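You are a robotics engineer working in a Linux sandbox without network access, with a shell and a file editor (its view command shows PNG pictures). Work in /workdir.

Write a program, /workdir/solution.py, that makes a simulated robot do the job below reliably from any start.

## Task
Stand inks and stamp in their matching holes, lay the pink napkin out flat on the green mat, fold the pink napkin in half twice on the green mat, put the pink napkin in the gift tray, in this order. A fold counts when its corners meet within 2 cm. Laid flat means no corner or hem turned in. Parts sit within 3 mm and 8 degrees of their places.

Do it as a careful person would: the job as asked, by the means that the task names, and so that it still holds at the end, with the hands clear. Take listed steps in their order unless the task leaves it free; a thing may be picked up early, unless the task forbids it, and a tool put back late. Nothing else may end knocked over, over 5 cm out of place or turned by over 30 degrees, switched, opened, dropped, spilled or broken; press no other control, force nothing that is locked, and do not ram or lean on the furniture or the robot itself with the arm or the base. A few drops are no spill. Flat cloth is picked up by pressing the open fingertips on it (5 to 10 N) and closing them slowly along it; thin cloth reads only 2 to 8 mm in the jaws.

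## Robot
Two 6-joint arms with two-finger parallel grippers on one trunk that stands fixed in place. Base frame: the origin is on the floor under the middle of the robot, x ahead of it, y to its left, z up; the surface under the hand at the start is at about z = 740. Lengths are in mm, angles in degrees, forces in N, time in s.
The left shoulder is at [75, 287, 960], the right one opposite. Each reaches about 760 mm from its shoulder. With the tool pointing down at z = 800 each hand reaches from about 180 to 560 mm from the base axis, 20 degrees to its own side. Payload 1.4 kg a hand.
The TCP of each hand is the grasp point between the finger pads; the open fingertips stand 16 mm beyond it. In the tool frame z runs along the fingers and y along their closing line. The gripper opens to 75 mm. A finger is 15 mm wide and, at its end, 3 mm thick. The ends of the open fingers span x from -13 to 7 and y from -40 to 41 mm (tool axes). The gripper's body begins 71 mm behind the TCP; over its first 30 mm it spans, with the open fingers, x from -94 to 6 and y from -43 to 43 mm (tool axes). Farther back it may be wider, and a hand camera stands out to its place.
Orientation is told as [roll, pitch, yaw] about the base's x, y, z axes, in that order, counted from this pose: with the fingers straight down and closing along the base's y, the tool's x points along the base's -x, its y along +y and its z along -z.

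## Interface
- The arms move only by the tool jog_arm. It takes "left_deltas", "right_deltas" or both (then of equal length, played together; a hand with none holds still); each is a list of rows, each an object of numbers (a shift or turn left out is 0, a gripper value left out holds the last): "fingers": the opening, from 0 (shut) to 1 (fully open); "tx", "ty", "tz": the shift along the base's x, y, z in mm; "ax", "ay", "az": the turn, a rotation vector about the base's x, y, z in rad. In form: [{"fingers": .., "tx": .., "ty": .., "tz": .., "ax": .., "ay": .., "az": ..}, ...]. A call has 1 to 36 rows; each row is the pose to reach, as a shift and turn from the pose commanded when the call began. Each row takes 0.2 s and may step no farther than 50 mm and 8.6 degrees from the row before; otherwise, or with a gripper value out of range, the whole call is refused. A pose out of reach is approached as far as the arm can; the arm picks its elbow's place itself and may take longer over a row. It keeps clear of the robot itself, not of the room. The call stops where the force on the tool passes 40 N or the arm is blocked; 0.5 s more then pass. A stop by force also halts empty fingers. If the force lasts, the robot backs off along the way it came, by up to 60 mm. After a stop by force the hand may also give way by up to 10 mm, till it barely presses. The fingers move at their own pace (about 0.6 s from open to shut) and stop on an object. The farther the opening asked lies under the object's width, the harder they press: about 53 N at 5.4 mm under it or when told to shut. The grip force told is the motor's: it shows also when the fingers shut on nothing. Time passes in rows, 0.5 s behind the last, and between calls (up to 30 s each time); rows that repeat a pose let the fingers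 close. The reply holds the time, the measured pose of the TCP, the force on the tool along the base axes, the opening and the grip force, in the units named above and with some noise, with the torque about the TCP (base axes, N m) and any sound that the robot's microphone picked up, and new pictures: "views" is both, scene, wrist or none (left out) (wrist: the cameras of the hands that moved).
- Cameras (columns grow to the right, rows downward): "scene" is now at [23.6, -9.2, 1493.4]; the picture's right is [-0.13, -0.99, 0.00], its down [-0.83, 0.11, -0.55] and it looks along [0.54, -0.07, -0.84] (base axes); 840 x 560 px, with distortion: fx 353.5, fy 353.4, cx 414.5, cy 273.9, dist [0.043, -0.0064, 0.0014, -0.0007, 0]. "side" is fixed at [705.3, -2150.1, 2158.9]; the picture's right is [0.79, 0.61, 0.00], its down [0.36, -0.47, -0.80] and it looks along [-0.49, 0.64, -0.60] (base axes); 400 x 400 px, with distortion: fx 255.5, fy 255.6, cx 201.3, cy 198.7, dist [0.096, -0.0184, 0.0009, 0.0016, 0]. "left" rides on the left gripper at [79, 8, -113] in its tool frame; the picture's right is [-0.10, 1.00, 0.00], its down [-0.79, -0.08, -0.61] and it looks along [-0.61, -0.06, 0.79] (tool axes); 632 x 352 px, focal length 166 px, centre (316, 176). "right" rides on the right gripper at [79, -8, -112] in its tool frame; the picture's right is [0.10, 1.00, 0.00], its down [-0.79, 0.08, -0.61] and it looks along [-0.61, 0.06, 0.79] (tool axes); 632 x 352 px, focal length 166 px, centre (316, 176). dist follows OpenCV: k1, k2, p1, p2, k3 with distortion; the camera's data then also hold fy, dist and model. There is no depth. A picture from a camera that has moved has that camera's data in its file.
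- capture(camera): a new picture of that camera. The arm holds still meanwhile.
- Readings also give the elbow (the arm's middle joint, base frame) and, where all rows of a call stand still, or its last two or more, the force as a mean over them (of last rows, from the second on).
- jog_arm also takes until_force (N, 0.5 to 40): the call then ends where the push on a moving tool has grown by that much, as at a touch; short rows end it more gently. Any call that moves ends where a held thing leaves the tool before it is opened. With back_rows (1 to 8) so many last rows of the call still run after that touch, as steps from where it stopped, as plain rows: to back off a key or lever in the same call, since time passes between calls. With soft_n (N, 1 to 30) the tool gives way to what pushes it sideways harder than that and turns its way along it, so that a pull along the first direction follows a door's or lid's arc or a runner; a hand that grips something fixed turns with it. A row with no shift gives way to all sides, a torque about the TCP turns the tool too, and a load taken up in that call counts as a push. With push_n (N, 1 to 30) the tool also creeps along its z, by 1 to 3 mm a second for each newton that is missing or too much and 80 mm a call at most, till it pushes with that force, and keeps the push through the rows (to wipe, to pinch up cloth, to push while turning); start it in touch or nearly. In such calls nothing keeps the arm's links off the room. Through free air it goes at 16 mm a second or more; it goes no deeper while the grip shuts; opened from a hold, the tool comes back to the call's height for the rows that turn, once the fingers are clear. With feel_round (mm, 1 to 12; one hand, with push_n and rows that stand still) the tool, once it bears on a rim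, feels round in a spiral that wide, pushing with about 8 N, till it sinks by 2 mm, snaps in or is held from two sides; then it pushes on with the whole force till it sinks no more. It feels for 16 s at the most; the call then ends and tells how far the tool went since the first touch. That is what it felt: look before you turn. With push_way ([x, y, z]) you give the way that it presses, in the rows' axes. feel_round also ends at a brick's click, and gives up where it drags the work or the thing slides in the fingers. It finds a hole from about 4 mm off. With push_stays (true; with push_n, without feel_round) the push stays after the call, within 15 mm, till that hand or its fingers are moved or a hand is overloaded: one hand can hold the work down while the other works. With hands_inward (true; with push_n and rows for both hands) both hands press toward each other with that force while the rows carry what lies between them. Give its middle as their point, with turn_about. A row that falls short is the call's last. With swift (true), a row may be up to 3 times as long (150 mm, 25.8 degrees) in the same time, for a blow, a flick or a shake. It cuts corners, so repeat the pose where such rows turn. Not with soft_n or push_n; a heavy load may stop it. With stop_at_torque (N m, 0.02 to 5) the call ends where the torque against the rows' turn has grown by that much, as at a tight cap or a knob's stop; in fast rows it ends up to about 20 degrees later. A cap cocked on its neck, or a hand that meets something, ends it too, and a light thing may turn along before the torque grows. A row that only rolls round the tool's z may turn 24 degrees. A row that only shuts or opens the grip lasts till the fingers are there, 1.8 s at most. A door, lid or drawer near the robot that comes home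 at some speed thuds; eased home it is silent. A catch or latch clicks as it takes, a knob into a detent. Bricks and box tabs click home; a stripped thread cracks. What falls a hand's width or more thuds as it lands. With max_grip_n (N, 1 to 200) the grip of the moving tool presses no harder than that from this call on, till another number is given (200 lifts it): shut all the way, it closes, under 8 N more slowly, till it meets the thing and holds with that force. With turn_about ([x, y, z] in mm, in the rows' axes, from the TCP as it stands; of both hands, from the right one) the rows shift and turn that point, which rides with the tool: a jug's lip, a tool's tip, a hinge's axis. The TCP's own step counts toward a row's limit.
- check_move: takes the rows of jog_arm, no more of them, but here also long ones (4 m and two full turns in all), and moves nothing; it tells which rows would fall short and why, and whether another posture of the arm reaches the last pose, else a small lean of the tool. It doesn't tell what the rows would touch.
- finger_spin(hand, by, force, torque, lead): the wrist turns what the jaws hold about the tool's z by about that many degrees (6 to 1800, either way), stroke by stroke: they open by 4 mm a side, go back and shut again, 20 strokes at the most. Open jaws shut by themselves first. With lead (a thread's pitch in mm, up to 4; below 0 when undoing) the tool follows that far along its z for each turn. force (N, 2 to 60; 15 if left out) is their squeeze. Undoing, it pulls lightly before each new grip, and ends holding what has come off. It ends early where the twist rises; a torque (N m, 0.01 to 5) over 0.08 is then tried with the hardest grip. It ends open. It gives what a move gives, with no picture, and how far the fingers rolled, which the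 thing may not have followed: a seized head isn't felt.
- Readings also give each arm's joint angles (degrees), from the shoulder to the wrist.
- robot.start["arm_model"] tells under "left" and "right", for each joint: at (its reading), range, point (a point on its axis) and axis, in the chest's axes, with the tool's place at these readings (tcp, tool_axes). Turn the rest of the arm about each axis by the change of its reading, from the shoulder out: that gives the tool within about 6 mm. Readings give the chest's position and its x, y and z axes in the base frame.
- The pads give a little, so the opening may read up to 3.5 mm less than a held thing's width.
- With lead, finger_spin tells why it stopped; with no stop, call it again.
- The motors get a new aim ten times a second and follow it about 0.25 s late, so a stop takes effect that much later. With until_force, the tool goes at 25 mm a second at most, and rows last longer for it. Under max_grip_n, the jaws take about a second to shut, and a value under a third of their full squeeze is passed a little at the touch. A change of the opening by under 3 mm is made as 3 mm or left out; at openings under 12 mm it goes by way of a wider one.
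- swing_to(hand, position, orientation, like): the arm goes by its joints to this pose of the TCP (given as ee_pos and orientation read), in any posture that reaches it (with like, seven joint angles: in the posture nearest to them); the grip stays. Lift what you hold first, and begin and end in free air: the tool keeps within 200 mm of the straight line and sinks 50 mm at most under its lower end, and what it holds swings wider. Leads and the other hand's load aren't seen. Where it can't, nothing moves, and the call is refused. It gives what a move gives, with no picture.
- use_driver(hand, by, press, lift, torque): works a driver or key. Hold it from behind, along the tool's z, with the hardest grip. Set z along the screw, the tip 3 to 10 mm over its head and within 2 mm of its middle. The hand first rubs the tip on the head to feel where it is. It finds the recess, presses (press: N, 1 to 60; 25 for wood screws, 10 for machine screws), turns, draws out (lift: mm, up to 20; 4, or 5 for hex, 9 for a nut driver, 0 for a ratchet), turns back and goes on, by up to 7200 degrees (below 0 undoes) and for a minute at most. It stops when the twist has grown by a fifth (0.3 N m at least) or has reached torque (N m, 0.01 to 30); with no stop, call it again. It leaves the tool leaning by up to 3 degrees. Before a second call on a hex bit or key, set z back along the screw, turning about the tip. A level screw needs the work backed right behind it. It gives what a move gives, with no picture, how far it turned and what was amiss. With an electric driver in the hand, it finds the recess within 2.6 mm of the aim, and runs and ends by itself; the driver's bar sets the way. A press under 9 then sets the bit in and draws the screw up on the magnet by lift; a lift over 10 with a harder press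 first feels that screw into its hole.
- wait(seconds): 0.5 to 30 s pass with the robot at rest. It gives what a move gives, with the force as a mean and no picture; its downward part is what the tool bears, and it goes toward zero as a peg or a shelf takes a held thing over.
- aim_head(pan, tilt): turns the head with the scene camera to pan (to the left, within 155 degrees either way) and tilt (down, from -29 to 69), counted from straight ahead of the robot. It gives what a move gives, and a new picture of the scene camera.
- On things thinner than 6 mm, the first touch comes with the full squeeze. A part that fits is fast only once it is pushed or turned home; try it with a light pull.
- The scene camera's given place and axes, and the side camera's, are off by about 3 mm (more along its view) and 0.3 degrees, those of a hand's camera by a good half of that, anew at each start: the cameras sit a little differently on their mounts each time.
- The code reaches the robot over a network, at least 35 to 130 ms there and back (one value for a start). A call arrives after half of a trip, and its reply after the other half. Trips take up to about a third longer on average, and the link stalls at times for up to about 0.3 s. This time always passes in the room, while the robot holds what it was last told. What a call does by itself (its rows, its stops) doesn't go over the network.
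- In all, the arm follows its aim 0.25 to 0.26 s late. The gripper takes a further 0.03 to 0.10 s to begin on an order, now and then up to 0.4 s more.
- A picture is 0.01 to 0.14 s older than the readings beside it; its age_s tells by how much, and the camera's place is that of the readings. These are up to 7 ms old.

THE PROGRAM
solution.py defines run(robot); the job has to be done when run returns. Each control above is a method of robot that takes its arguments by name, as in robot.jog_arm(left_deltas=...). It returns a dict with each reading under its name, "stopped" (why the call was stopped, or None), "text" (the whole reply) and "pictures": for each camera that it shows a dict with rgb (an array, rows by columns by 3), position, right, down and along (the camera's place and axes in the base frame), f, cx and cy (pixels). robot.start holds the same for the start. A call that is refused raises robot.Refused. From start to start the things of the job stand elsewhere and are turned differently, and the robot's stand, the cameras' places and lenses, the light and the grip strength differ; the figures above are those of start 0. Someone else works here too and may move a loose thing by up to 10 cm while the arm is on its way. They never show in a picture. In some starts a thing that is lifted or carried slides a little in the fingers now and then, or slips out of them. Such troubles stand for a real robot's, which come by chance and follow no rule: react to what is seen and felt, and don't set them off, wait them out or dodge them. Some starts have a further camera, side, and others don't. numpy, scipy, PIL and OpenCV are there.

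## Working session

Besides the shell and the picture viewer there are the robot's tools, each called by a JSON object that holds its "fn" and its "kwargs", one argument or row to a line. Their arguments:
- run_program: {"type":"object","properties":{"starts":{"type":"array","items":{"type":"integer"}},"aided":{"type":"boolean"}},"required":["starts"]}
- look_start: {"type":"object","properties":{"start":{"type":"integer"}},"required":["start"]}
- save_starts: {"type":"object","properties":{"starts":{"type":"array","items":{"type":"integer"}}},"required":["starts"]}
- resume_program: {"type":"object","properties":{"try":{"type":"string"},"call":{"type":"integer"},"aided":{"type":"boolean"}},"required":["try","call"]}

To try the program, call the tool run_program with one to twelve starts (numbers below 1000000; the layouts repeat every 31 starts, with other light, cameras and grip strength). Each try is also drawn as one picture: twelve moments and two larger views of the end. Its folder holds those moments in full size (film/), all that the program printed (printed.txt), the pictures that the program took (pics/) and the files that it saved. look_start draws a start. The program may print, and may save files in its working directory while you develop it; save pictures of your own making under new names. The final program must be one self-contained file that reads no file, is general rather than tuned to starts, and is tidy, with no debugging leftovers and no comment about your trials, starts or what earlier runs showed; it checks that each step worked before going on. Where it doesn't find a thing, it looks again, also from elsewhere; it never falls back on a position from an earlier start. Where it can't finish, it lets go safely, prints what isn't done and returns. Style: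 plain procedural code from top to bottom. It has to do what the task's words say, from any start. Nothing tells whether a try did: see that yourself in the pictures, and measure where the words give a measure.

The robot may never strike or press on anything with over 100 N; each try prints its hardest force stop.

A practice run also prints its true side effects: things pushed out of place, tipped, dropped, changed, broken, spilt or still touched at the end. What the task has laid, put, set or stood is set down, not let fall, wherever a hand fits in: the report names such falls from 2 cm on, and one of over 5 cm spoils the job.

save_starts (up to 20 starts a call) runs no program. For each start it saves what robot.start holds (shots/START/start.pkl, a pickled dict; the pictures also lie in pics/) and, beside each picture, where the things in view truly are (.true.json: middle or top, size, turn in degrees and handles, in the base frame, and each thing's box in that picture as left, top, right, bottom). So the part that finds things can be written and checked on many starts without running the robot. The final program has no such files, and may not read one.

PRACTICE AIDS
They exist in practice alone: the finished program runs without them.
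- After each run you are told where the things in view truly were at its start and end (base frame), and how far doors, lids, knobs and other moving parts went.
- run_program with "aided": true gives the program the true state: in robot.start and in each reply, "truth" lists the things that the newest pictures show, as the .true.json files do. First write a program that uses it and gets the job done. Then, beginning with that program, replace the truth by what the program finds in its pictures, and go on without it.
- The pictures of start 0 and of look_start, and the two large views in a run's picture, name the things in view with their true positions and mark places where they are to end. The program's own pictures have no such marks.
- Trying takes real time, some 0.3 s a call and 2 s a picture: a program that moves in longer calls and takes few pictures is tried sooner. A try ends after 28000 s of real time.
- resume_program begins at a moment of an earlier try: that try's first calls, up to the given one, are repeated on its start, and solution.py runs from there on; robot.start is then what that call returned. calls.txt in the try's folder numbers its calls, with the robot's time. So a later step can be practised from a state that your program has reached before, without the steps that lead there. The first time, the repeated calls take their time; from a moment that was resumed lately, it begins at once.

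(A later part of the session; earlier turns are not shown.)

```bash
cd /workdir; cat > dev/kin.py <<'E'
import numpy as np, time, pickle, cv2
from scipy.spatial.transform import Rotation as Rot
np.set_printoptions(precision=1,suppress=True,linewidth=160)
DOWN=np.diag([-1.,1,-1])
SIGN={'left':1,'right':-1}
POINTS=np.array([[60,0,919.],[80,0,960],[80,0,1224],[325,0,1284],[325,0,1210],[325,0,1210]])
AXES=np.array([[0,0,1.],[0,1,0],[0,1,0],[0,1,0],[1,0,0],[0,0,1]])
TCP0=np.array([281,0,1043.7])
def rot(v): return Rot.from_rotvec(v).as_matrix()
def joints(r,side):
    a=np.array(r[side+'_joint angles'])[[0,1,3,4,5,6]]-[0,0,90,90,90,0]
    s=SIGN[side]
    return np.radians(a*[-s,1,1,1,s,s])
def fk(side,q,full=False):
    R=np.eye(3);t=np.array([0,300.*SIGN[side],0]);P=[];A=[]
    for p,a,x in zip(POINTS,AXES,q):
        P.append(R@p+t);A.append(R@a)
        Rj=rot(a*x);t=R@(p-Rj@p)+t;R=R@Rj
    if full: return R@TCP0+t,R@DOWN,np.array(P),np.array(A)
    return R@TCP0+t,R@DOWN
def ik(side,p,R):
    w=p+R@[-44,0,-166.3]-[60,300*SIGN[side],960]
    q1=np.arctan2(w[1],w[0])
    M=rot([0,0,-q1])@R@DOWN
    pitch,q5,q6=Rot.from_matrix(M).as_euler('YXZ')
    r=np.hypot(w[0],w[1])-20+74*np.sin(pitch);z=w[2]+74*np.cos(pitch)
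    L1,L2=264,np.hypot(245,60);d=np.hypot(r,z)
    c=(L1**2+d*d-L2**2)/(2*L1*d)
    if abs(c)>1: return None
    q2=np.arctan2(r,z)-np.arccos(c)
    q23=np.arctan2(r-L1*np.sin(q2),z-L1*np.cos(q2))-np.arctan2(245,60)
    return np.array([q1,q2,q23-q2,pitch-q23,q5,q6])
def pose(r,side):
    return np.array(r[side+'_ee_pos'],float),Rot.from_euler('xyz',r[side+'_orientation'],degrees=True).as_matrix()@DOWN
def tool(yaw=0,lean=0,roll=0):
    return rot([0,0,np.radians(yaw)])@rot([0,-np.radians(lean),0])@rot([np.radians(roll),0,0])@DOWN
E
cat > dev/exp1.py <<'E'
def run(robot):
    s=robot.start
    cmd={k:pose(s,k) for k in SIGN}
    log=[]
    def go(tg,views='none',step=40,hold=0,**k):
        n=1;D={}
        for side,(p,R) in tg.items():
            d=p-cmd[side][0];rv=Rot.from_matrix(R@cmd[side][1].T).as_rotvec();D[side]=(d,rv)
            n=int(max(n,np.ceil(np.linalg.norm(d)/step),np.ceil(np.degrees(np.linalg.norm(rv))/8)))
        for side,(d,rv) in D.items():
            k[side+'_deltas']=[dict(zip(['tx','ty','tz','ax','ay','az'],map(float,np.r_[d,rv]*i/n))) for i in list(range(1,n+1))+[n]*hold]
            cmd[side]=tg[side]
        r=robot.jog_arm(views=views,**k)
        if r['stopped']: print(r['text'])
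        log.append((dict(cmd),{a:b for a,b in r.items() if a!='truth'}))
        return r
    mat=[t for t in s['truth'] if t['name']=='green mat'][0]['top']
    park={'left':(np.array([260,290,960.]),tool()),'right':(np.array([260,-330,960.]),tool())}
    go(park)
    robot.aim_head(pan=0,tilt=58)
    r=robot.capture(camera='scene');log.append((dict(cmd),r))
    rng=np.random.default_rng(1)
    for side in SIGN:
        k=0
        while k<22:
            p=np.array([mat[0]+rng.uniform(-130,170),mat[1]+rng.uniform(-180,180),rng.uniform(840,920)])
            az=np.degrees(np.arctan2(p[1]-300*SIGN[side],p[0]-60))
            R=rot([0,0,np.radians(az)])@rot([0,-np.radians(rng.uniform(0,25)),0])@rot([np.radians(rng.uniform(-10,10)),0,0])@tool(rng.uniform(-50,50)-az/2)
            q=ik(side,p,R)
            if q is None or q[2]<np.radians(-50) or q[3]>np.radians(-5) or p[1]*SIGN[side]<-90: continue
            k+=1
            go({side:(p,R)})
            go({side:(p,R)},hold=4,views='wrist')
            if k%4==0:
                for d in rng.uniform(-6,6,(3,3)):
                    p=p+d
                    go({side:(p,R)},hold=2,views='wrist')
        go({side:park[side]})
    pickle.dump((mat,log),open('log.pkl','wb'))
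E
cat dev/kin.py dev/exp1.py > solution.py; cd dev; python3 -c "
from kin import *
for s in (0,5,18):
  d=pickle.load(open(f'../shots/{s}/start.pkl','rb'))
  for side in SIGN:
    q=joints(d,side);p,R=fk(side,q);pm,Rm=pose(d,side)
    print(p-pm,np.degrees(ik(side,pm,Rm)-q),np.degrees(q))
"
```

```text
[0.5 0.  0.3] [-0.1 -0.   0.1 -0.   0.   0.1] [-42.2  13.9  -7.8  -6.2   0.7  41.6]
[-0.  -0.1  0. ] [ 0.  -0.   0.  -0.  -0.   0.1] [  2.5   8.2  11.2 -19.4   0.7  -2.3]
[-0.  -0.1 -0.1] [ 0.  -0.1  0.1 -0.1  0.  -0. ] [-20.   18.8  -2.2 -16.8   0.4  19.5]
[ 0.4 -0.  -0. ] [ 0.  -0.1  0.1 -0.1  0.  -0. ] [ 33.2  19.1  -2.5 -16.8  -0.2 -32.3]
[-0.4  0.4 -0.2] [-0.   0.  -0.1 -0.1  0.1  0. ] [-50.4  28.8 -17.1 -12.4   0.3  49.6]
[0.1 0.2 0. ] [ 0.  -0.   0.  -0.1 -0.1  0. ] [-54.9  21.9  -6.2 -16.3  -0.4  54.1]
```

{"fn": "run_program", "kwargs": {
  "starts": [1,13],
  "aided": true
}}

```text
start 1: the program ran to its end; ended at 187 s after 123 calls; force stops 0; side effects: none; picture: runs/003_start1/film.png
truly, at the start (base frame, mm): gift tray middle [519.0, 330.0, 754.0], turned -34.0 degrees; blue ink bottle middle [284.0, -362.0, 769.0], turned 91.0 degrees; red ink bottle middle [367.0, -340.0, 769.0], turned -122.0 degrees; yellow ink bottle middle [296.0, -278.0, 769.0], turned 63.0 degrees; green ink bottle middle [357.0, -425.0, 769.0], turned 3.0 degrees; snowflake stamp middle [275.0, -224.0, 767.0], turned -166.0 degrees; pink napkin middle [514.0, -218.0, 758.0], its own corners [[489.0, -134.0, 744.0], [484.0, -225.0, 741.0], [539.0, -379.0, 741.0], [571.0, -147.0, 743.0]], 28% lying open; green mat top [425.0, 0.0, 742.0], turned -90.0 degrees; gift tray top [537.0, 356.0, 745.0], turned -34.0 degrees; green album page middle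 [346.0, -515.0, 755.0], turned -87.0 degrees; purple album page middle [432.0, -515.0, 755.0], turned -88.0 degrees; ribbed drying rest middle [435.0, -515.0, 746.0], turned -90.0 degrees; red album page middle [518.0, -515.0, 755.0], turned -91.0 degrees
truly, at the end (base frame, mm): gift tray middle [519.0, 330.0, 754.0], turned -34.0 degrees; blue ink bottle middle [284.0, -362.0, 769.0], turned 91.0 degrees; red ink bottle middle [367.0, -340.0, 769.0], turned -122.0 degrees; yellow ink bottle middle [296.0, -278.0, 769.0], turned 63.0 degrees; green ink bottle middle [357.0, -425.0, 769.0], turned 3.0 degrees; snowflake stamp middle [275.0, -224.0, 767.0], turned -166.0 degrees; pink napkin middle [514.0, -218.0, 758.0], its own corners [[489.0, -134.0, 744.0], [484.0, -225.0, 741.0], [539.0, -379.0, 741.0], [571.0, -147.0, 743.0]], 28% lying open; green mat top [425.0, 0.0, 742.0], turned -90.0 degrees; gift tray top [537.0, 356.0, 745.0], turned -34.0 degrees; green album page middle [346.0, -515.0, 755.0], turned -87.0 degrees; purple album page middle [432.0, -515.0, 755.0], turned -88.0 degrees; ribbed drying rest middle [435.0, -515.0, 746.0], turned -90.0 degrees; red album page middle [518.0, -515.0, 755.0], turned -91.0 degrees; white album page middle [346.0, -653.0, 755.0], turned -89.0 degrees; album front cover middle [436.0, -653.0, 756.0], turned -92.0 degrees; ribbed drying rest middle [435.0, -653.0, 746.0], turned -90.0 degrees

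start 13: the program ran to its end; ended at 191 s after 123 calls; force stops 0; side effects: none; picture: runs/003_start13/film.png
truly, at the start (base frame, mm): gift tray middle [424.0, 329.0, 754.0], turned -2.0 degrees; blue ink bottle middle [321.0, -279.0, 769.0], turned -85.0 degrees; red ink bottle middle [342.0, -345.0, 769.0], turned 163.0 degrees; yellow ink bottle middle [306.0, -449.0, 769.0], turned 153.0 degrees; green ink bottle middle [467.0, -261.0, 769.0], turned 113.0 degrees; snowflake stamp middle [414.0, -290.0, 767.0], turned -121.0 degrees; pink napkin middle [604.0, -270.0, 754.0], its own corners [[577.0, -184.0, 744.0], [597.0, -289.0, 741.0], [681.0, -388.0, 741.0], [679.0, -206.0, 741.0]], 28% lying open; green mat top [475.0, 0.0, 742.0], turned -90.0 degrees; gift tray top [425.0, 360.0, 745.0], turned -2.0 degrees; green album page middle [396.0, -515.0, 755.0], turned -87.0 degrees; white album page middle [396.0, -653.0, 755.0], turned -89.0 degrees; purple album page middle [482.0, -515.0, 755.0], turned -88.0 degrees; ribbed drying rest middle [485.0, -515.0, 746.0], turned -90.0 degrees; album front cover middle [486.0, -653.0, 756.0], turned -92.0 degrees; ribbed drying rest middle [485.0, -653.0, 746.0], turned -90.0 degrees; red album page middle [568.0, -515.0, 755.0], turned -91.0 degrees
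truly, at the end (base frame, mm): gift tray middle [424.0, 329.0, 754.0], turned -2.0 degrees; blue ink bottle middle [321.0, -279.0, 769.0], turned -85.0 degrees; red ink bottle middle [342.0, -345.0, 769.0], turned 163.0 degrees; yellow ink bottle middle [306.0, -449.0, 769.0], turned 153.0 degrees; green ink bottle middle [467.0, -261.0, 769.0], turned 113.0 degrees; snowflake stamp middle [414.0, -290.0, 767.0], turned -121.0 degrees; pink napkin middle [604.0, -270.0, 754.0], its own corners [[577.0, -184.0, 744.0], [597.0, -289.0, 741.0], [681.0, -388.0, 741.0], [679.0, -206.0, 741.0]], 28% lying open; green mat top [475.0, 0.0, 742.0], turned -90.0 degrees; gift tray top [425.0, 360.0, 745.0], turned -2.0 degrees; green album page middle [396.0, -515.0, 755.0], turned -87.0 degrees; purple album page middle [482.0, -515.0, 755.0], turned -88.0 degrees; ribbed drying rest middle [485.0, -515.0, 746.0], turned -90.0 degrees; white album page middle [396.0, -653.0, 755.0], turned -89.0 degrees; red album page middle [568.0, -515.0, 755.0], turned -91.0 degrees; album front cover middle [486.0, -653.0, 756.0], turned -92.0 degrees; ribbed drying rest middle [485.0, -653.0, 746.0], turned -90.0 degrees
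```

```bash
cd /workdir; ls runs runs/*/ | head -40
```

```text
runs:
002_start2
003_start1
003_start13

runs/002_start2/:
calls.txt
film
film.png
pics
printed.txt
solution.py

runs/003_start1/:
calls.txt
film
film.png
log.pkl
pics
printed.txt
solution.py

runs/003_start13/:
calls.txt
film
film.png
log.pkl
pics
printed.txt
solution.py
```

```bash
cd /workdir/dev; cat > an1.py <<'E'
from kin import *
import sys
np.set_printoptions(precision=2,suppress=True,linewidth=200)
mat,log=pickle.load(open(sys.argv[1],'rb'))
side=sys.argv[2]
prev=None;n=0
for cmd,r in log:
    if 't' not in r: continue
    qc=ik(side,*cmd[side]);qm=ik(side,*pose(r,side))
    if prev is not None and (np.abs(qc-prev).max()>1e-6 or side in r['pictures']):
        n+=1
        if n<34: print('%.1f'%r['t'],np.degrees(qc-prev).round(1),np.degrees(qc-qm),(pose(r,side)[0]-cmd[side][0]).round(1),r[side+'_force'])
    prev=qc
E
python3 an1.py ../runs/003_start1/log.pkl left
cat > rect.py <<'E'
from kin import *
def project(pic,P):
    Rc=np.array([pic['right'],pic['down'],pic['along']],float)
    c=(np.asarray(P,float)-pic['position'])@Rc.T
    z=np.maximum(c[...,2],1e-6)
    x=c[...,0]/z;y=c[...,1]/z
    if 'dist' in pic:
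        k1,k2,p1,p2,k3=pic['dist'];r2=np.minimum(x*x+y*y,4);k=1+r2*(k1+r2*(k2+r2*k3))
        x,y=x*k+2*p1*x*y+p2*(r2+2*x*x),y*k+p1*(r2+2*y*y)+2*p2*x*y
    return np.stack([x*pic['f']+pic['cx'],y*pic.get('fy',pic['f'])+pic['cy']],-1)
def ortho(pic,x0,x1,y0,y1,z,res=1.):
    X,Y=np.meshgrid(np.arange(x1,x0,-res),np.arange(y1,y0,-res),indexing='ij')
    uv=project(pic,np.stack([X,Y,np.full_like(X,z)],-1)).astype(np.float32)
    return cv2.remap(pic['rgb'],uv[...,0],uv[...,1],cv2.INTER_CUBIC)
E
python3 -c "
from rect import *
mat,log=pickle.load(open('../runs/003_start1/log.pkl','rb'))
pics=[p for c,r in log for p in r['pictures'].values()]
o=[ortho(p,mat[0]-230,mat[0]+230,mat[1]-250,mat[1]+250,742.) for p in pics[:5]+pics[-1:]]
for i in o: cv2.rectangle(i,(40,40),(460,420),(255,0,0),1)
cv2.imwrite('../pics/a.png',np.vstack([np.hstack(o[:3]),np.hstack(o[3:])])[:,:,::-1])
"
```

```text
5.0 [-15.3  30.5  -9.4 -44.7  -4.5  -2. ] [-0.41  1.35 -1.99 -1.65 -1.05 -1.25] [-14.    9.6  -2.1] [-8.2, 2.5, -1.4]
6.5 [0. 0. 0. 0. 0. 0.] [-0.39  1.32 -1.66 -0.57 -0.8  -0.8 ] [-8.   7.2  0.2] [-8.2, 2.1, -0.5]
7.7 [ -9.1   4.2 -10.7  19.3  -3.5   1.5] [-0.23  1.33 -0.84  1.93 -1.05  0.49] [7.4 1.9 4.7] [-7.1, 3.4, -1.3]
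9.3 [0. 0. 0. 0. 0. 0.] [-0.17  1.2  -0.74  0.37 -0.71  0.52] [1.1 3.5 4.2] [-8.2, 4.4, -0.3]
11.0 [-20.5  19.9 -40.8  24.8   7.1  67.3] [-0.09  2.76 -3.4   3.43  1.03  3.28] [-0.4 -1.4  7.9] [-8.1, 10.2, -2.3]
12.6 [0. 0. 0. 0. 0. 0.] [-0.09  2.6  -3.01  1.47  0.85  0.73] [-3.9  2.1  7.9] [-10.8, 11.3, -3.0]
13.7 [  2.  -18.2  35.2 -11.8   3.6 -13.4] [ 0.27 -1.71  2.   -2.64  1.02 -1.72] [-5.3 -2.5 -1.4] [3.9, -6.1, 0.5]
15.3 [0. 0. 0. 0. 0. 0.] [ 0.23 -1.69  1.8  -1.52  0.9  -0.76] [-2.4 -4.  -2.6] [5.8, -7.3, 0.2]
16.4 [-0.2  0.4 -1.5  1.2  0.   0.2] [ 0.1  -1.32  0.29 -0.45  0.85 -0.63] [-3.8 -1.  -6.6] [-0.2, -0.9, -2.3]
17.6 [ 0.  -0.2 -0.4  0.6 -0.  -0. ] [ 0.1  -1.44 -0.17  0.12  0.85 -0.63] [-3.9 -0.9 -9.4] [0.1, -1.6, -2.8]
18.8 [-0.  -1.4  1.6 -0.2  0.   0. ] [ 0.05 -2.02  1.2  -0.08  0.87 -0.56] [ 0.3 -4.8 -7.5] [7.7, -7.7, 0.8]
20.5 [ 26.2  28.5 -44.   11.7  -0.1 -17. ] [ 0.14  1.8  -1.77  2.62  0.25 -1.06] [ 5.9 -4.8  6.9] [-11.7, 4.7, -1.3]
22.1 [0. 0. 0. 0. 0. 0.] [ 0.01  1.58 -1.3   0.61  0.24 -0.57] [-0.3 -1.1  7.3] [-12.8, 4.7, -1.6]
23.8 [-24.3 -52.7  70.2 -32.8   4.8  -1.5] [-0.27 -0.66  0.89 -1.59  1.64  0.29] [-3.9 -0.4 -0.3] [4.7, -3.7, 1.8]
25.4 [0. 0. 0. 0. 0. 0.] [-0.14 -0.64  0.59 -0.94  0.93  0.3 ] [-2.2 -0.2 -1.3] [4.2, -4.3, 0.8]
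26.7 [ 19.9  12.8   0.7 -11.8 -19.5   2.5] [ 0.01  0.7  -0.48 -1.15 -2.19  1.15] [-3.   8.5 -1.3] [-3.2, 1.4, 1.3]
28.3 [0. 0. 0. 0. 0. 0.] [-0.01  0.58 -0.36 -0.68 -1.05  0.87] [-2.2  4.7  0.1] [-4.2, 1.0, 1.4]
30.2 [-23.   18.1 -32.2  16.4   4.5 -28.8] [-0.22  1.53 -1.31  1.75  1.1  -1.76] [ 0. -4.  7.] [-7.2, 7.7, -1.8]
31.8 [0. 0. 0. 0. 0. 0.] [-0.21  1.49 -1.22  0.68  0.83 -0.64] [-1.8  0.   6.2] [-6.3, 7.6, -0.3]
33.0 [-0.8 -0.4  0.9 -0.6  0.2  0.8] [-0.53  1.15 -0.41  0.18  0.82  0.06] [1.7 0.8 7.1] [-2.7, 5.0, 0.7]
34.2 [-0.3 -0.9  1.8 -0.9  0.1  0.3] [-0.49  0.29  0.6  -0.74  0.75  0.29] [1.9 0.7 4.9] [3.5, -1.4, 1.6]
35.3 [ 0.4  0.2 -0.1 -0.  -0.1 -0.4] [-0.11  0.46  0.47 -0.73  0.64 -0.08] [-0.6 -0.8  5.6] [1.9, -2.3, 1.9]
37.1 [ 24.2   8.3 -23.1  22.6   6.3 -13.6] [ 0.46  0.96 -1.15  2.27  0.77 -1.59] [ 2.2 -8.7  2.2] [-11.6, 5.6, -3.2]
38.6 [0. 0. 0. 0. 0. 0.] [ 0.33  1.04 -1.37  1.29  0.67 -0.96] [-1.7 -5.   1.8] [-12.3, 5.4, -2.7]
40.0 [ -6.3 -12.3  29.2 -26.9   2.4 -17.5] [-0.26 -2.14  1.26 -2.6   1.07 -2.01] [ -8.3   1.7 -11.3] [9.1, -5.0, -1.3]
41.6 [0. 0. 0. 0. 0. 0.] [-0.21 -2.12  1.12 -0.81  0.77 -1.03] [ -1.6  -0.7 -10.8] [9.5, -4.3, -0.5]
44.2 [-13.   -2.1   7.5  -6.9  -6.   85. ] [-0.68 -1.74  0.47 -0.7  -0.61  2.26] [  2.3   8.4 -12.3] [8.4, -5.2, -1.7]
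45.8 [0. 0. 0. 0. 0. 0.] [-0.66 -1.78  0.58 -0.73 -0.64  1.19] [  2.8   7.3 -11.9] [6.8, -4.2, -2.0]
47.3 [ 19.   21.  -43.7  35.8   1.9 -12.4] [ 0.37  1.3  -0.44  2.92  0.68 -1.51] [  9.1 -10.3   9.9] [-11.0, 5.0, -0.7]
48.9 [0. 0. 0. 0. 0. 0.] [ 0.25  0.99 -0.18  0.11  0.6  -0.99] [-0.5 -4.4  7.7] [-14.6, 6.0, -2.6]
50.0 [ 0.5 -1.8  2.5 -0.7 -0.1 -0.5] [ 0.53 -0.81  1.89 -0.67  0.61 -0.99] [ 1.5 -7.9  2.6] [6.7, -2.8, 1.6]
51.2 [ 0.1 -0.7  1.5 -0.8 -0.  -0.1] [ 0.5  -1.38  1.71 -1.22  0.54 -0.77] [-1.8 -5.8 -2.9] [9.2, -5.4, 1.2]
52.4 [-0.1 -0.3  1.8 -1.5  0.   0.1] [ 0.45 -1.68  1.6  -1.05  0.51 -0.72] [-1.7 -5.2 -5.7] [11.3, -5.8, 2.1]
```

View /workdir/pics/a.png

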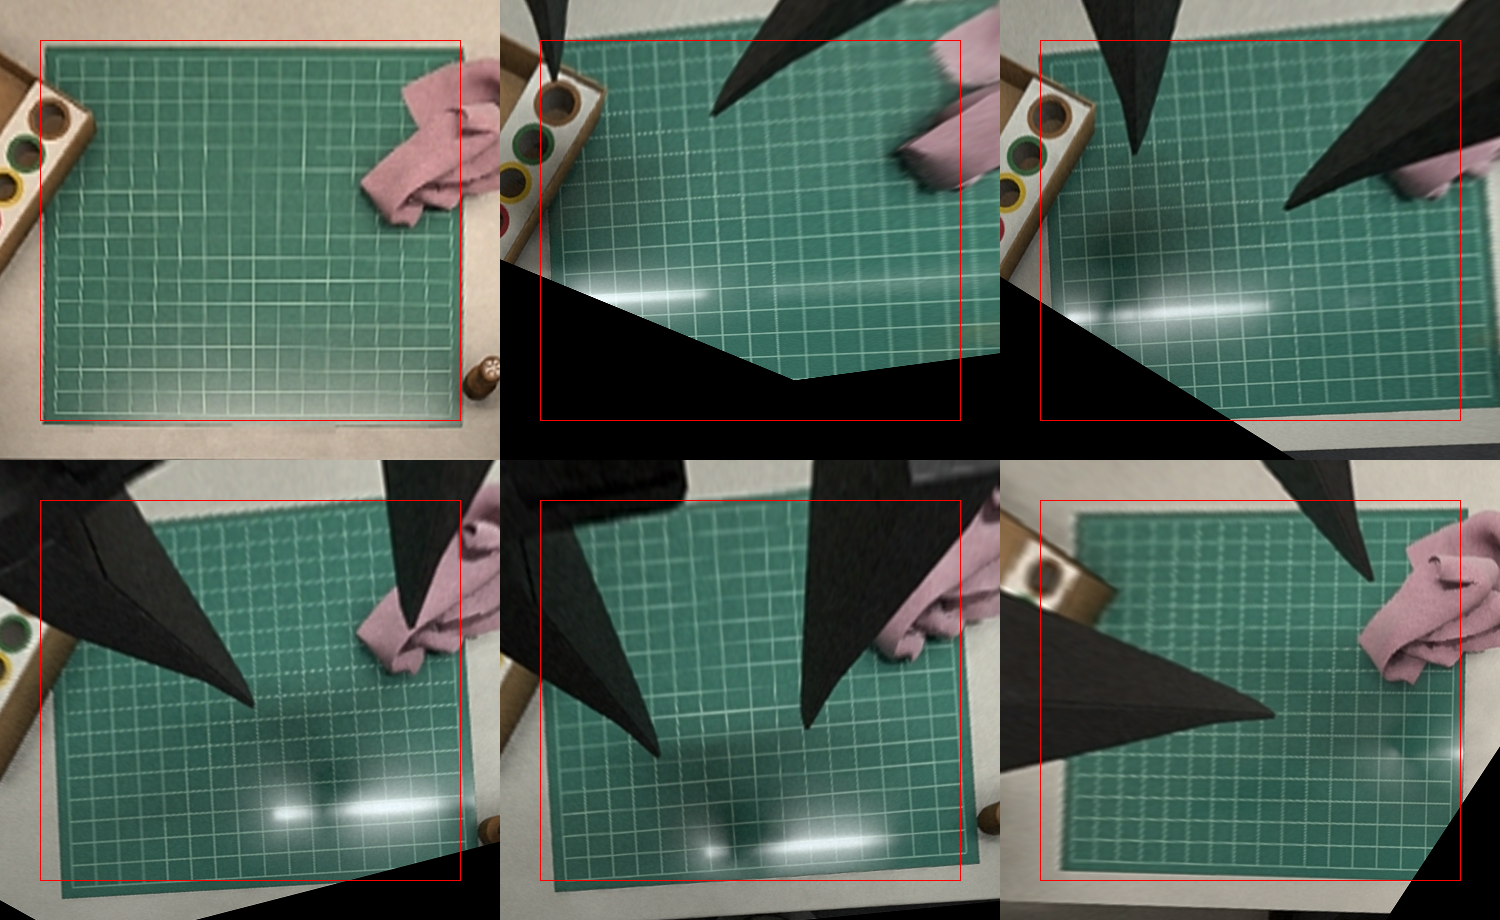

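```bash
cd /workdir/dev; cat > matfit.py <<'E'
from rect import *
from scipy.optimize import least_squares
from scipy.ndimage import map_coordinates
MAT=np.array([380.,420.]); MATZ=742.
def axes(pic):
    u,_,v=np.linalg.svd(np.array([pic['right'],pic['down'],pic['along']],float).T); return u@v
def placed(pic,p,R):
    return dict(pic,position=p,right=R[:,0],down=R[:,1],along=R[:,2])
def nudged(pic,x):
    return placed(pic,pic['position']+x[:3],rot(np.radians(x[3:6]))@axes(pic))
def rays(pic,uv):
    K=np.array([[pic['f'],0,pic['cx']],[0,pic.get('fy',pic['f']),pic['cy']],[0,0,1]])
    n=cv2.undistortPoints(np.asarray(uv,float).reshape(-1,1,2),K,np.array(pic.get('dist',np.zeros(5)),float)).reshape(-1,2)
    return np.c_[n,np.ones(len(n))]@axes(pic).T
def onplane(pic,uv,z):
    d=rays(pic,uv);return pic['position']+d*((z-pic['position'][2])/np.minimum(d[:,2],-1e-3))[:,None]
def green(pic):
    im=cv2.GaussianBlur(pic['rgb'].astype(np.float32),(0,0),1.0)
    g=(im[...,1]-im[...,0])/(im[...,1]+im[...,0]+20)
    m=((g>0.09)&(im[...,1]>im[...,2]*0.98)).astype(np.uint8)
    m=cv2.morphologyEx(m,cv2.MORPH_CLOSE,np.ones((5,5),np.uint8))
    m=cv2.morphologyEx(m,cv2.MORPH_OPEN,np.ones((5,5),np.uint8))
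    n,lab,st,_=cv2.connectedComponentsWithStats(m)
    keep=np.where(st[:,4]>0.06*st[1:,4].max())[0][1:]
    return np.isin(lab,keep).astype(np.uint8),im
def rim(pic):
    m,im=green(pic)
    c=np.vstack([c[:,0] for c in cv2.findContours(m,cv2.RETR_EXTERNAL,cv2.CHAIN_APPROX_NONE)[0]])
    b=cv2.GaussianBlur(m.astype(np.float32),(0,0),2);gx=cv2.Sobel(b,-1,1,0);gy=cv2.Sobel(b,-1,0,1)
    n=-np.c_[gx[c[:,1],c[:,0]],gy[c[:,1],c[:,0]]];n/=np.linalg.norm(n,axis=1)[:,None]+1e-6
    o=np.round(c+4*n).astype(int);H,W=m.shape
    ok=(c[:,0]>4)&(c[:,0]<W-5)&(c[:,1]>4)&(c[:,1]<H-5)
    c,o=c[ok],o[ok];col=im[o[:,1],o[:,0]]
    ok=(col[:,1]>1.05*np.median(im[...,1][m>0]))&(col[:,0]<1.25*col[:,1])&(col[:,2]>0.68*col[:,0])
    return c[ok][::2].astype(float),m
def tomat(mat,P):
    c,s=np.cos(mat[2]),np.sin(mat[2]);return (P[...,:2]-mat[:2])@np.array([[c,-s],[s,c]])
def frommat(mat,Q):
    c,s=np.cos(mat[2]),np.sin(mat[2]);P=Q@np.array([[c,s],[-s,c]])+mat[:2]
    return np.concatenate([P,np.full(P.shape[:-1]+(1,),MATZ)],-1)
def coarse(pic,mat):
    uv,m=rim(pic)
    def res(x,sc):
        p=nudged(pic,x);P=onplane(p,uv,MATZ)
        d=(np.abs(tomat(mat,P))-MAT/2).max(1)*250/np.linalg.norm(P-p['position'],axis=1)
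        return np.r_[np.sign(d)*np.sqrt(np.log1p((d/sc)**2))*sc*0.3,x/[5,5,5,3,3,3]]
    x=np.zeros(6)
    for sc in (20,6,2): x=least_squares(res,x,args=(sc,)).x
    return nudged(pic,x),m
GRID=0.9434
def ridges(pic,mat,m,reach,grid=None):
    k=np.linspace(-.5,.5,17)*(grid or GRID);h=(k[1:]+k[:-1])/2;h=np.r_[h-0.01,h+0.01]
    a,b=[v.ravel() for v in np.meshgrid(k,h)]
    Q=np.r_[np.c_[a,b],np.c_[b,a]]*MAT;N=np.repeat(np.eye(2),len(a),0)
    s=np.arange(-11,11.01,0.5)
    uv=project(pic,frommat(mat,Q[:,None]+N[:,None]*s[:,None]))
    H,W=m.shape
    inside=(uv>1).all((1,2))&(uv<[W-2,H-2]).all((1,2))
    T=N[:,::-1];t=project(pic,frommat(mat,Q+T))-uv[:,22];t/=np.linalg.norm(t,axis=1)[:,None]+1e-9
    n=np.c_[-t[:,1],t[:,0]];px=np.abs(((uv[:,24]-uv[:,22])*n).sum(1))
    ok=inside&(px>0.25)
    Q,N,uv,n,px=Q[ok],N[ok],uv[ok],n[ok],px[ok]
    g=cv2.GaussianBlur(pic['rgb'][...,:2].astype(np.float32).sum(2),(0,0),0.7)
    g=g-cv2.GaussianBlur(g,(0,0),1.8)
    prof=map_coordinates(g,[uv[...,1],uv[...,0]],order=3)
    i=np.argmax(np.where(np.abs(s)<=reach,prof,-99),1);r=np.arange(len(i));i=np.clip(i,1,len(s)-2)
    y0,y1,y2=prof[r,i-1],prof[r,i],prof[r,i+1]
    f=np.clip(0.5*(y0-y2)/np.minimum(y0-2*y1+y2,-1e-6),-1,1)
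    found=uv[r,i]+f[:,None]*(uv[r,i+1]-uv[r,i-1])/2
    me=cv2.erode(m,np.ones((5,5),np.uint8));fi=np.round(found).astype(int)
    ok=(y1>3)&(y1>=y0)&(y1>=y2)&(me[fi[:,1],fi[:,0]]>0)
    return Q[ok],found[ok],n[ok],N[ok]
def fine(pic,mat,m):
    for reach,sc in((10,2),(8,1),(5,.4),(3,.3)):
        Q,uv,n,N=ridges(pic,mat,m,reach)
        P=frommat(mat,Q)
        f=lambda x:np.r_[((project(nudged(pic,x),P)-uv)*n).sum(1),x*0.03]
        o=least_squares(f,np.zeros(6),loss='cauchy',f_scale=sc)
        pic=nudged(pic,o.x)
    e=np.abs(o.fun[:-6])
    return pic,len(e),np.mean(e<0.5),(Q,uv,N)
if __name__=='__main__':
  import sys
  for name in sys.argv[1:]:
    top,log=pickle.load(open(f'../runs/{name}/log.pkl','rb'))
    mat=np.array([top[0],top[1],0.]);out=[];acc=[]
    for cmd,r in log:
        for side,pic in r['pictures'].items():
            t=time.time();p1,m=coarse(pic,mat);p2,n,good,(Q,uv,N)=fine(p1,mat,m)
            d=lambda a,b:np.r_[a['position']-b['position'],Rot.from_matrix(axes(a)@axes(b).T).as_rotvec(degrees=True)]
            if len(out)%5==0 or good<.7: print(side,n,round(good,2),d(p2,pic),d(p2,p1),round(time.time()-t,1))
            if good>.7: out.append((side,{k:v for k,v in r.items() if k!='pictures'},cmd,{k:v for k,v in pic.items() if k!='rgb'},p2['position'],axes(p2)))
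    pickle.dump(out,open(f'fit_{name}.pkl','wb'))
E
python3 matfit.py 003_start1 003_start13
```

```text
scene 809 0.99 [ 1.3  1.   1.7  0.  -0.2  0.3] [ 7.8  1.3 -5.9  0.1  0.3 -0.4] 0.2
left 694 0.97 [-2.6  5.  -3.1  1.7 -0.3 -3.7] [ 2.5  4.2 -1.  -0.5  0.3  0. ] 0.1
left 276 0.48 [22.1 17.3 19.1 -1.7  6.5 -5. ] [22.4 12.3  4.4 -1.1  4.7  0.3] 0.3
left 286 0.35 [-37.2   9.2  -0.2   2.9  -2.6  -8.8] [12.3 16.3 -5.8 -1.7  0.6 -1.5] 0.2
left 663 0.98 [ 3.1  7.  -2.1  2.1 -1.6 -3. ] [ 4.2  3.2  0.5  0.   0.6 -0.4] 0.1
left 258 0.26 [-40.9   3.8  -8.5   4.5  -4.8 -12. ] [-8.8 -2.4 -2.8  0.1 -1.9  0.5] 0.2
left 255 0.43 [-59.7  10.6  11.6 -11.2  16.5  -4.4] [-48.1  13.7  -2.4  -1.5 -10.4  -2.6] 0.4
left 253 0.42 [-46.6  19.5   9.6 -13.6  19.5  -4.4] [-35.3  22.8  -4.5  -3.2  -7.7  -3.1] 0.3
left 257 0.41 [-72.8   7.7  11.5 -10.9  14.4  -5. ] [-61.   10.6  -2.9  -0.9 -12.4  -2.1] 0.3
left 233 0.39 [-62.4  10.1  18.8 -12.4  16.2  -2.4] [-50.3  13.3   3.5  -1.1 -11.2  -0.7] 0.3
left 701 0.98 [ 1.5  3.7  2.6  2.3 -0.  -3.3] [ 0.  -9.4  0.4  0.7 -0.  -0.2] 0.3
left 702 0.99 [ 1.1  5.7  1.4  1.8  0.2 -3.3] [ 2.   1.4 -1.5 -0.1  0.3 -0.1] 0.1
left 545 0.99 [ 4.   4.1  0.   2.3 -1.4 -3.3] [ 4.   2.   1.2  0.3  0.6 -0.1] 0.2
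left 560 0.98 [-3.   3.9 -4.2  2.9 -1.1 -3.2] [-1.6  3.5 -1.5 -0.2 -0.1 -0.4] 0.1
right 580 1.0 [-1.8 -2.5  1.   1.2 -0.3  1.5] [-0.8 -2.7  1.6 -0.3  0.3 -0.1] 0.1
right 294 0.39 [  7.9 -21.5  10.4 -11.5   2.1   2.2] [ 8.2 -1.7  3.7  1.2  1.5 -3.4] 0.3
right 656 1.0 [-5.7 -1.7  3.9  1.5 -0.8  1.2] [ 0.7  0.1 -2.3  0.1  0.1  0. ] 0.2
right 514 0.99 [-2.3 -5.5  1.7  1.4 -0.7  1.4] [ 1.5 -3.5 -1.5  0.5  0.3  0.8] 0.2
right 678 0.99 [-3.  -3.3  2.   1.6 -0.4  1.1] [ 2.8 -0.3 -1.  -0.1  0.5  0. ] 0.1
right 203 0.33 [-10.8   1.5  -5.2   1.   19.8 -21.3] [ 5.6 -5.7 -5.3  0.8  0.5  0.4] 0.3
right 178 0.31 [-27.2  -1.9  -2.9   1.7  18.4 -21.5] [ -9.7 -10.1  -1.    1.6  -1.9   0.4] 0.3
right 183 0.31 [-20.7  -7.3 -13.2   3.5  18.9 -21.2] [ -3.7 -14.8 -12.3   3.4  -1.3   0.2] 0.3
right 191 0.32 [-28.7  -6.6 -12.7   3.7  17.3 -21.9] [-11.8 -14.  -11.9   3.2  -2.8  -0.6] 0.3
right 185 0.3 [-32.7  -0.7   6.8   1.5  17.4 -13.6] [-7.4 -1.   0.3  0.2 -1.1 -0.8] 0.3
right 138 0.35 [-21.5   8.   45.    2.1  11.3 -30. ] [-3.1  6.3  3.  -1.3 -0.2 -0.2] 0.3
right 167 0.36 [  8.7  23.7   7.6 -10.   38.9  -8.9] [33.4 25.6 -7.3 -4.9  7.5  0.5] 0.4
right 167 0.28 [  9.4  23.1   6.4 -10.1  39.1  -9.6] [35.2 25.  -8.1 -5.1  7.8  0. ] 0.3
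right 529 1.0 [-3.6 -4.1  1.5  1.4 -0.9  1.5] [ 2.1 -1.3 -1.5  0.2  0.4  0.4] 0.2
right 165 0.33 [-9.6 13.2 14.1 -7.2 34.7 -7.7] [15.5 15.  -0.7 -2.4  3.2  0.9] 0.4
scene 997 0.98 [-3.5  4.9  2.7  0.2  0.3 -0.2] [ 8.   4.7 -4.9 -0.4  0.2  0.2] 0.2
left 745 0.98 [-11.9   4.   -1.1  -2.5  -4.5  -0.7] [ 2.1  0.5 -3.4 -0.2  0.2 -0.2] 0.2
left 668 0.99 [-8.5  1.  -5.3 -4.  -3.2 -0.9] [-0.1 -3.5 -3.   0.4 -0.1  0.1] 0.2
left 744 0.99 [-6.1  4.3 -3.3 -3.1 -3.7 -0.9] [ 0.7 -0.7 -0.7  0.3  0.2  0. ] 0.2
left 691 1.0 [-9.3  2.6 -5.4 -4.  -2.8 -1.1] [-0.5 -2.1 -0.8  0.4  0.2  0.2] 0.1
left 624 0.99 [-7.1 -0.8 -5.  -4.  -2.5 -0.8] [-0.9 -2.8 -3.9  0.2 -0.4 -0.1] 0.2
left 295 0.38 [-47.8   8.   27.2  -0.3  -1.9  -8.1] [-17.9   7.4  -2.6  -0.8  -2.4  -0.7] 0.3
left 692 0.99 [-14.1   2.3  -2.9  -3.3  -4.   -1. ] [-8.8  0.7 -3.7 -0.1 -0.7  0.2] 0.1
left 709 0.99 [-11.5   4.7  -2.4  -2.2  -4.6  -1.2] [-4.9 -3.8 -3.3  0.2 -0.3  0.3] 0.2
left 247 0.34 [-29.6  -0.5  15.3  -0.2  -0.8  -8.8] [-3.6 -0.7 -3.8  0.2 -0.5  0.1] 0.2
right 346 0.45 [-33.3   5.1  -8.9  -0.6  -4.3  -2.9] [-4.3 -2.6 -7.8  0.5 -2.3  0.9] 0.3
right 693 0.99 [ 1.8 -2.5  1.4 -0.2 -0.1  1.1] [ 4.9 -0.7 -2.2  0.1  0.4  0.5] 0.2
right 180 0.36 [-14.9   6.2  -6.6  -1.8  20.2 -21.4] [ 0.2 -2.4  1.5  0.4 -0.3 -0.1] 0.3
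right 263 0.37 [-20.9  -5.9  14.8   5.6   6.9 -15.6] [ 2.5 -3.4  0.9  0.5  0.6  0.2] 0.3
right 498 0.99 [2.7 0.  1.5 0.  0.4 1.4] [ 2.5  2.9  0.1 -0.4  0.4  0. ] 0.1
right 621 1.0 [ 2.  -0.5  1.5 -0.6 -0.2  1.4] [ 1.3  0.6 -0.7 -0.3  0.1 -0. ] 0.1
right 178 0.33 [  4.2 -38.7   6.1 -22.2   0.   11. ] [-0.1 -5.1 -3.5  2.9 -0.1 -2.5] 0.3
right 187 0.32 [-10.5  -7.    9.8   1.7  30.   -9.6] [10.9 -4.  -2.2  1.1  1.9  0. ] 0.3
right 807 1.0 [ 2.5 -1.9  1.9 -0.5  0.1  1.2] [ 1.4  2.7 -1.7 -0.3  0.2  0. ] 0.1
right 440 1.0 [-0.5 -2.1  1.4 -0.8 -0.1  1.4] [ 0.6  0.5 -2.5  0.1  0.1 -0. ] 0.1
right 781 1.0 [ 2.1  0.   1.8 -0.6  0.2  1.4] [ 1.7  1.9 -0.5 -0.4  0.3 -0.1] 0.1
```

```bash
cd /workdir/dev; cat > an2.py <<'E'
from matfit import *
import sys
np.set_printoptions(precision=2,suppress=True,linewidth=200)
def grav(side,q):
    p,R,P,A=fk(side,q,True)
    C=[(P[1]+P[2])/2,(P[2]+P[3])/2,P[3],P[4],(P[4]+p)/2];M=[1.5,1.0,.4,.4,.8];first=[1,2,3,4,5]
    return np.array([sum(m*9.81e-3*np.cross(c-P[j],[0,0,-1])@A[j] for c,m,f in zip(C,M,first) if f>=j) for j in range(6)])
for name in sys.argv[1:]:
  D=pickle.load(open(f'fit_{name}.pkl','rb'))
  for side in SIGN:
    S=[d for d in D if d[0]==side]
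    data=[]
    for _,r,cmd,pic,p,R in S:
        pm,Rm=pose(r,side);q=ik(side,pm,Rm)
        data.append((q,Rm.T@(pic['position']-pm),Rm.T@axes(pic),p,R,grav(side,q),ik(side,*cmd[side])-q))
    def res(x,use):
        x=x*use;out=[]
        for q,cp,cR,p,R,g,e in data:
            qq=q+np.radians(x[:6]+x[6:12]*g/5+x[12:18]*np.tanh(e/0.003))+x[30:36]*0.01*q
            a,B=fk(side,qq)
            Rb=rot(np.radians(x[21:24]));o=np.array([60,300*SIGN[side],920.])
            a=Rb@(a-o)+o+x[18:21];B=Rb@B
            pc=a+B@(cp+x[24:27]);Rc=B@rot(np.radians(x[27:30]))@cR
            dr=Rot.from_matrix(Rc@R.T).as_rotvec()
            tip=-R@cR.T@cp
            out.append(np.r_[pc-p+np.cross(dr,tip),np.degrees(dr)*4])
        return np.r_[np.ravel(out),x*0.1]
    for nm,idx in [('off',range(6)),('off+cam',[*range(6),*range(24,30)]),('off+cam+grav',[*range(12),*range(24,30)]),('+back',[*range(18),*range(24,30)]),('+base',range(30)),('+scale',range(36))]:
        use=np.zeros(36);use[list(idx)]=1
        o=least_squares(res,np.zeros(36),args=(use,));e=o.fun[:-36].reshape(-1,6)
        print(name,side,len(S),nm,np.sqrt((e**2).mean(0))/[1,1,1,4,4,4])
        if nm in('+back',):print(o.x.reshape(6,6)[[0,1,2,4]])
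E
python3 an2.py 003_start1 003_start13
```

```text
003_start1 left 30 off [0.92 1.98 1.25 0.21 0.11 0.2 ]
003_start1 left 30 off+cam [0.84 1.04 1.31 0.2  0.1  0.2 ]
003_start1 left 30 off+cam+grav [0.81 1.07 1.2  0.15 0.11 0.19]
003_start1 left 30 +back [0.4  0.71 0.98 0.14 0.08 0.09]
[[-0.27  0.64 -1.4   0.03  1.4  -1.77]
 [ 0.    0.05  1.24  0.69  8.16  2.17]
 [-0.18 -0.1   0.04 -0.    0.01 -0.11]
 [ 1.45  2.13 -3.79 -0.02  0.22  1.69]]
003_start1 left 30 +base [0.28 0.35 0.27 0.06 0.06 0.06]
003_start1 left 30 +scale [0.26 0.35 0.24 0.06 0.06 0.05]
003_start1 right 27 off [4.44 1.73 2.72 0.11 0.23 0.17]
003_start1 right 27 off+cam [3.99 1.56 0.9  0.12 0.16 0.17]
003_start1 right 27 off+cam+grav [3.72 1.82 0.63 0.12 0.16 0.16]
003_start1 right 27 +back [3.48 1.67 0.69 0.16 0.2  0.1 ]
[[ 0.23 -0.86  7.14 -2.65  1.24  1.32]
 [ 0.    0.34 -5.41  8.17 -8.6   5.17]
 [-0.15  0.07  0.07  0.17 -0.27 -0.09]
 [ 2.86 -1.32 -9.23  0.1  -0.45  0.38]]
003_start1 right 27 +base [3.29 1.04 0.66 0.12 0.17 0.08]
003_start1 right 27 +scale [3.22 1.04 0.58 0.11 0.17 0.08]
003_start13 left 35 off [5.09 4.36 4.55 0.3  0.55 0.22]
003_start13 left 35 off+cam [2.79 4.16 1.72 0.42 0.35 0.29]
003_start13 left 35 off+cam+grav [2.54 3.86 1.97 0.43 0.34 0.2 ]
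003_start13 left 35 +back [2.43 3.52 1.74 0.43 0.36 0.1 ]
[[ -0.69  -2.75   2.76  -6.19  -0.94  -2.57]
 [  0.     0.67   1.27  -0.65  -4.57  11.66]
 [ -0.22  -0.16  -0.08   0.19  -0.12  -0.18]
 [  6.17  -1.33 -12.02   0.3   -1.4   -2.48]]
003_start13 left 35 +base [0.5  0.43 0.28 0.07 0.07 0.07]
003_start13 left 35 +scale [0.46 0.41 0.27 0.05 0.05 0.07]
003_start13 right 32 off [4.1  1.1  0.6  0.19 0.17 0.16]
003_start13 right 32 off+cam [3.41 1.16 0.93 0.21 0.14 0.16]
003_start13 right 32 off+cam+grav [3.22 1.27 0.9  0.14 0.15 0.16]
003_start13 right 32 +back [3.05 0.77 0.73 0.13 0.13 0.07]
[[ 0.44  0.99  3.73 -1.25 -0.23  1.48]
 [-0.   -0.02 -3.21  6.09  5.19 -3.05]
 [-0.22 -0.08 -0.   -0.02 -0.01 -0.07]
 [ 0.2  -2.49 -9.39 -0.06 -0.05  0.53]]
003_start13 right 32 +base [3.   0.85 0.44 0.09 0.13 0.07]
003_start13 right 32 +scale [2.8  0.88 0.61 0.1  0.14 0.08]
```

```bash
cd /workdir/dev; python3 - <<'E'
s=open('an2.py').read()
i=s.index("    for nm,idx in")
s=s[:i]+'''    r=lambda a,b:list(range(a,b))
    for nm,idx in [('off+base',r(0,6)+r(18,24)),('+cam',r(0,6)+r(18,30)),('+back',r(0,6)+r(12,30)),('+grav',r(0,9)+r(12,30))]:
        use=np.zeros(36);use[list(idx)]=1
        o=least_squares(res,np.zeros(36),args=(use,),loss='cauchy');e=o.fun[:-36].reshape(-1,6)
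        ok=np.abs(e).max(1)<6
        print(name,side,ok.sum(),len(S),nm,np.sqrt((e[ok]**2).mean(0))/[1,1,1,4,4,4])
        if nm in('+grav',):print(o.x.reshape(6,6)[:5])
'''
open('an2.py','w').write(s)
E
python3 an2.py 003_start1 003_start13
```

```text
003_start1 left 30 30 off+base [0.88 1.81 0.52 0.13 0.12 0.17]
003_start1 left 30 30 +cam [0.87 0.74 0.43 0.12 0.12 0.17]
003_start1 left 30 30 +back [0.29 0.39 0.25 0.09 0.06 0.06]
003_start1 left 30 30 +grav [0.27 0.39 0.27 0.08 0.06 0.06]
[[ -0.17   1.22  -0.29  -0.04   0.81  -2.06]
 [  0.    -0.05   0.85  12.36 -59.26 -25.29]
 [ -0.18  -0.05   0.02  -0.01  -0.11  -0.06]
 [  3.59  -0.03  -0.24   0.01  -1.17  -0.17]
 [  1.26   0.73  -3.16   0.     0.07   1.18]]
003_start1 right 26 27 off+base [0.82 1.07 0.45 0.13 0.14 0.15]
003_start1 right 26 27 +cam [0.51 0.75 0.36 0.1  0.1  0.16]
003_start1 right 26 27 +back [0.48 0.53 0.29 0.06 0.06 0.08]
003_start1 right 26 27 +grav [0.46 0.51 0.26 0.05 0.04 0.09]
[[-0.23 -0.29  0.03 -1.33  1.62  1.19]
 [-0.    0.21  0.1   0.46  1.    1.32]
 [-0.15 -0.02  0.03 -0.03 -0.12 -0.07]
 [-5.74 -0.49  1.21 -0.32 -0.41 -0.22]
 [ 1.38 -0.75 -3.26 -0.09 -0.08 -0.29]]
003_start13 left 35 35 off+base [1.43 1.21 1.   0.21 0.13 0.2 ]
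003_start13 left 35 35 +cam [0.82 1.   0.27 0.15 0.11 0.18]
003_start13 left 35 35 +back [0.5  0.52 0.3  0.07 0.06 0.07]
003_start13 left 35 35 +grav [0.52 0.47 0.27 0.07 0.06 0.07]
[[  0.26   0.81  -1.38  -4.15  -1.67  -1.63]
 [ -0.     0.09   0.63  -6.61  -0.58  -4.46]
 [ -0.17  -0.03  -0.03  -0.04  -0.15  -0.09]
 [-20.88   2.91  -0.29   0.09  -0.74   0.25]
 [  2.39   1.51  -2.78   0.18  -0.44  -0.58]]
003_start13 right 31 32 off+base [1.05 1.17 0.56 0.16 0.17 0.15]
003_start13 right 31 32 +cam [0.47 1.04 0.49 0.15 0.09 0.15]
003_start13 right 31 32 +back [0.27 0.24 0.31 0.07 0.08 0.04]
003_start13 right 31 32 +grav [0.23 0.28 0.34 0.06 0.06 0.04]
[[-0.07 -0.11 -0.43  0.73  0.14  1.18]
 [ 0.    0.15  0.35  2.46 -4.22  1.14]
 [-0.16 -0.07 -0.01 -0.03 -0.12 -0.06]
 [ 1.58  1.15 -2.93 -0.11 -0.47 -0.07]
 [-1.16 -0.16 -2.12 -0.16 -0.38 -0.24]]
```

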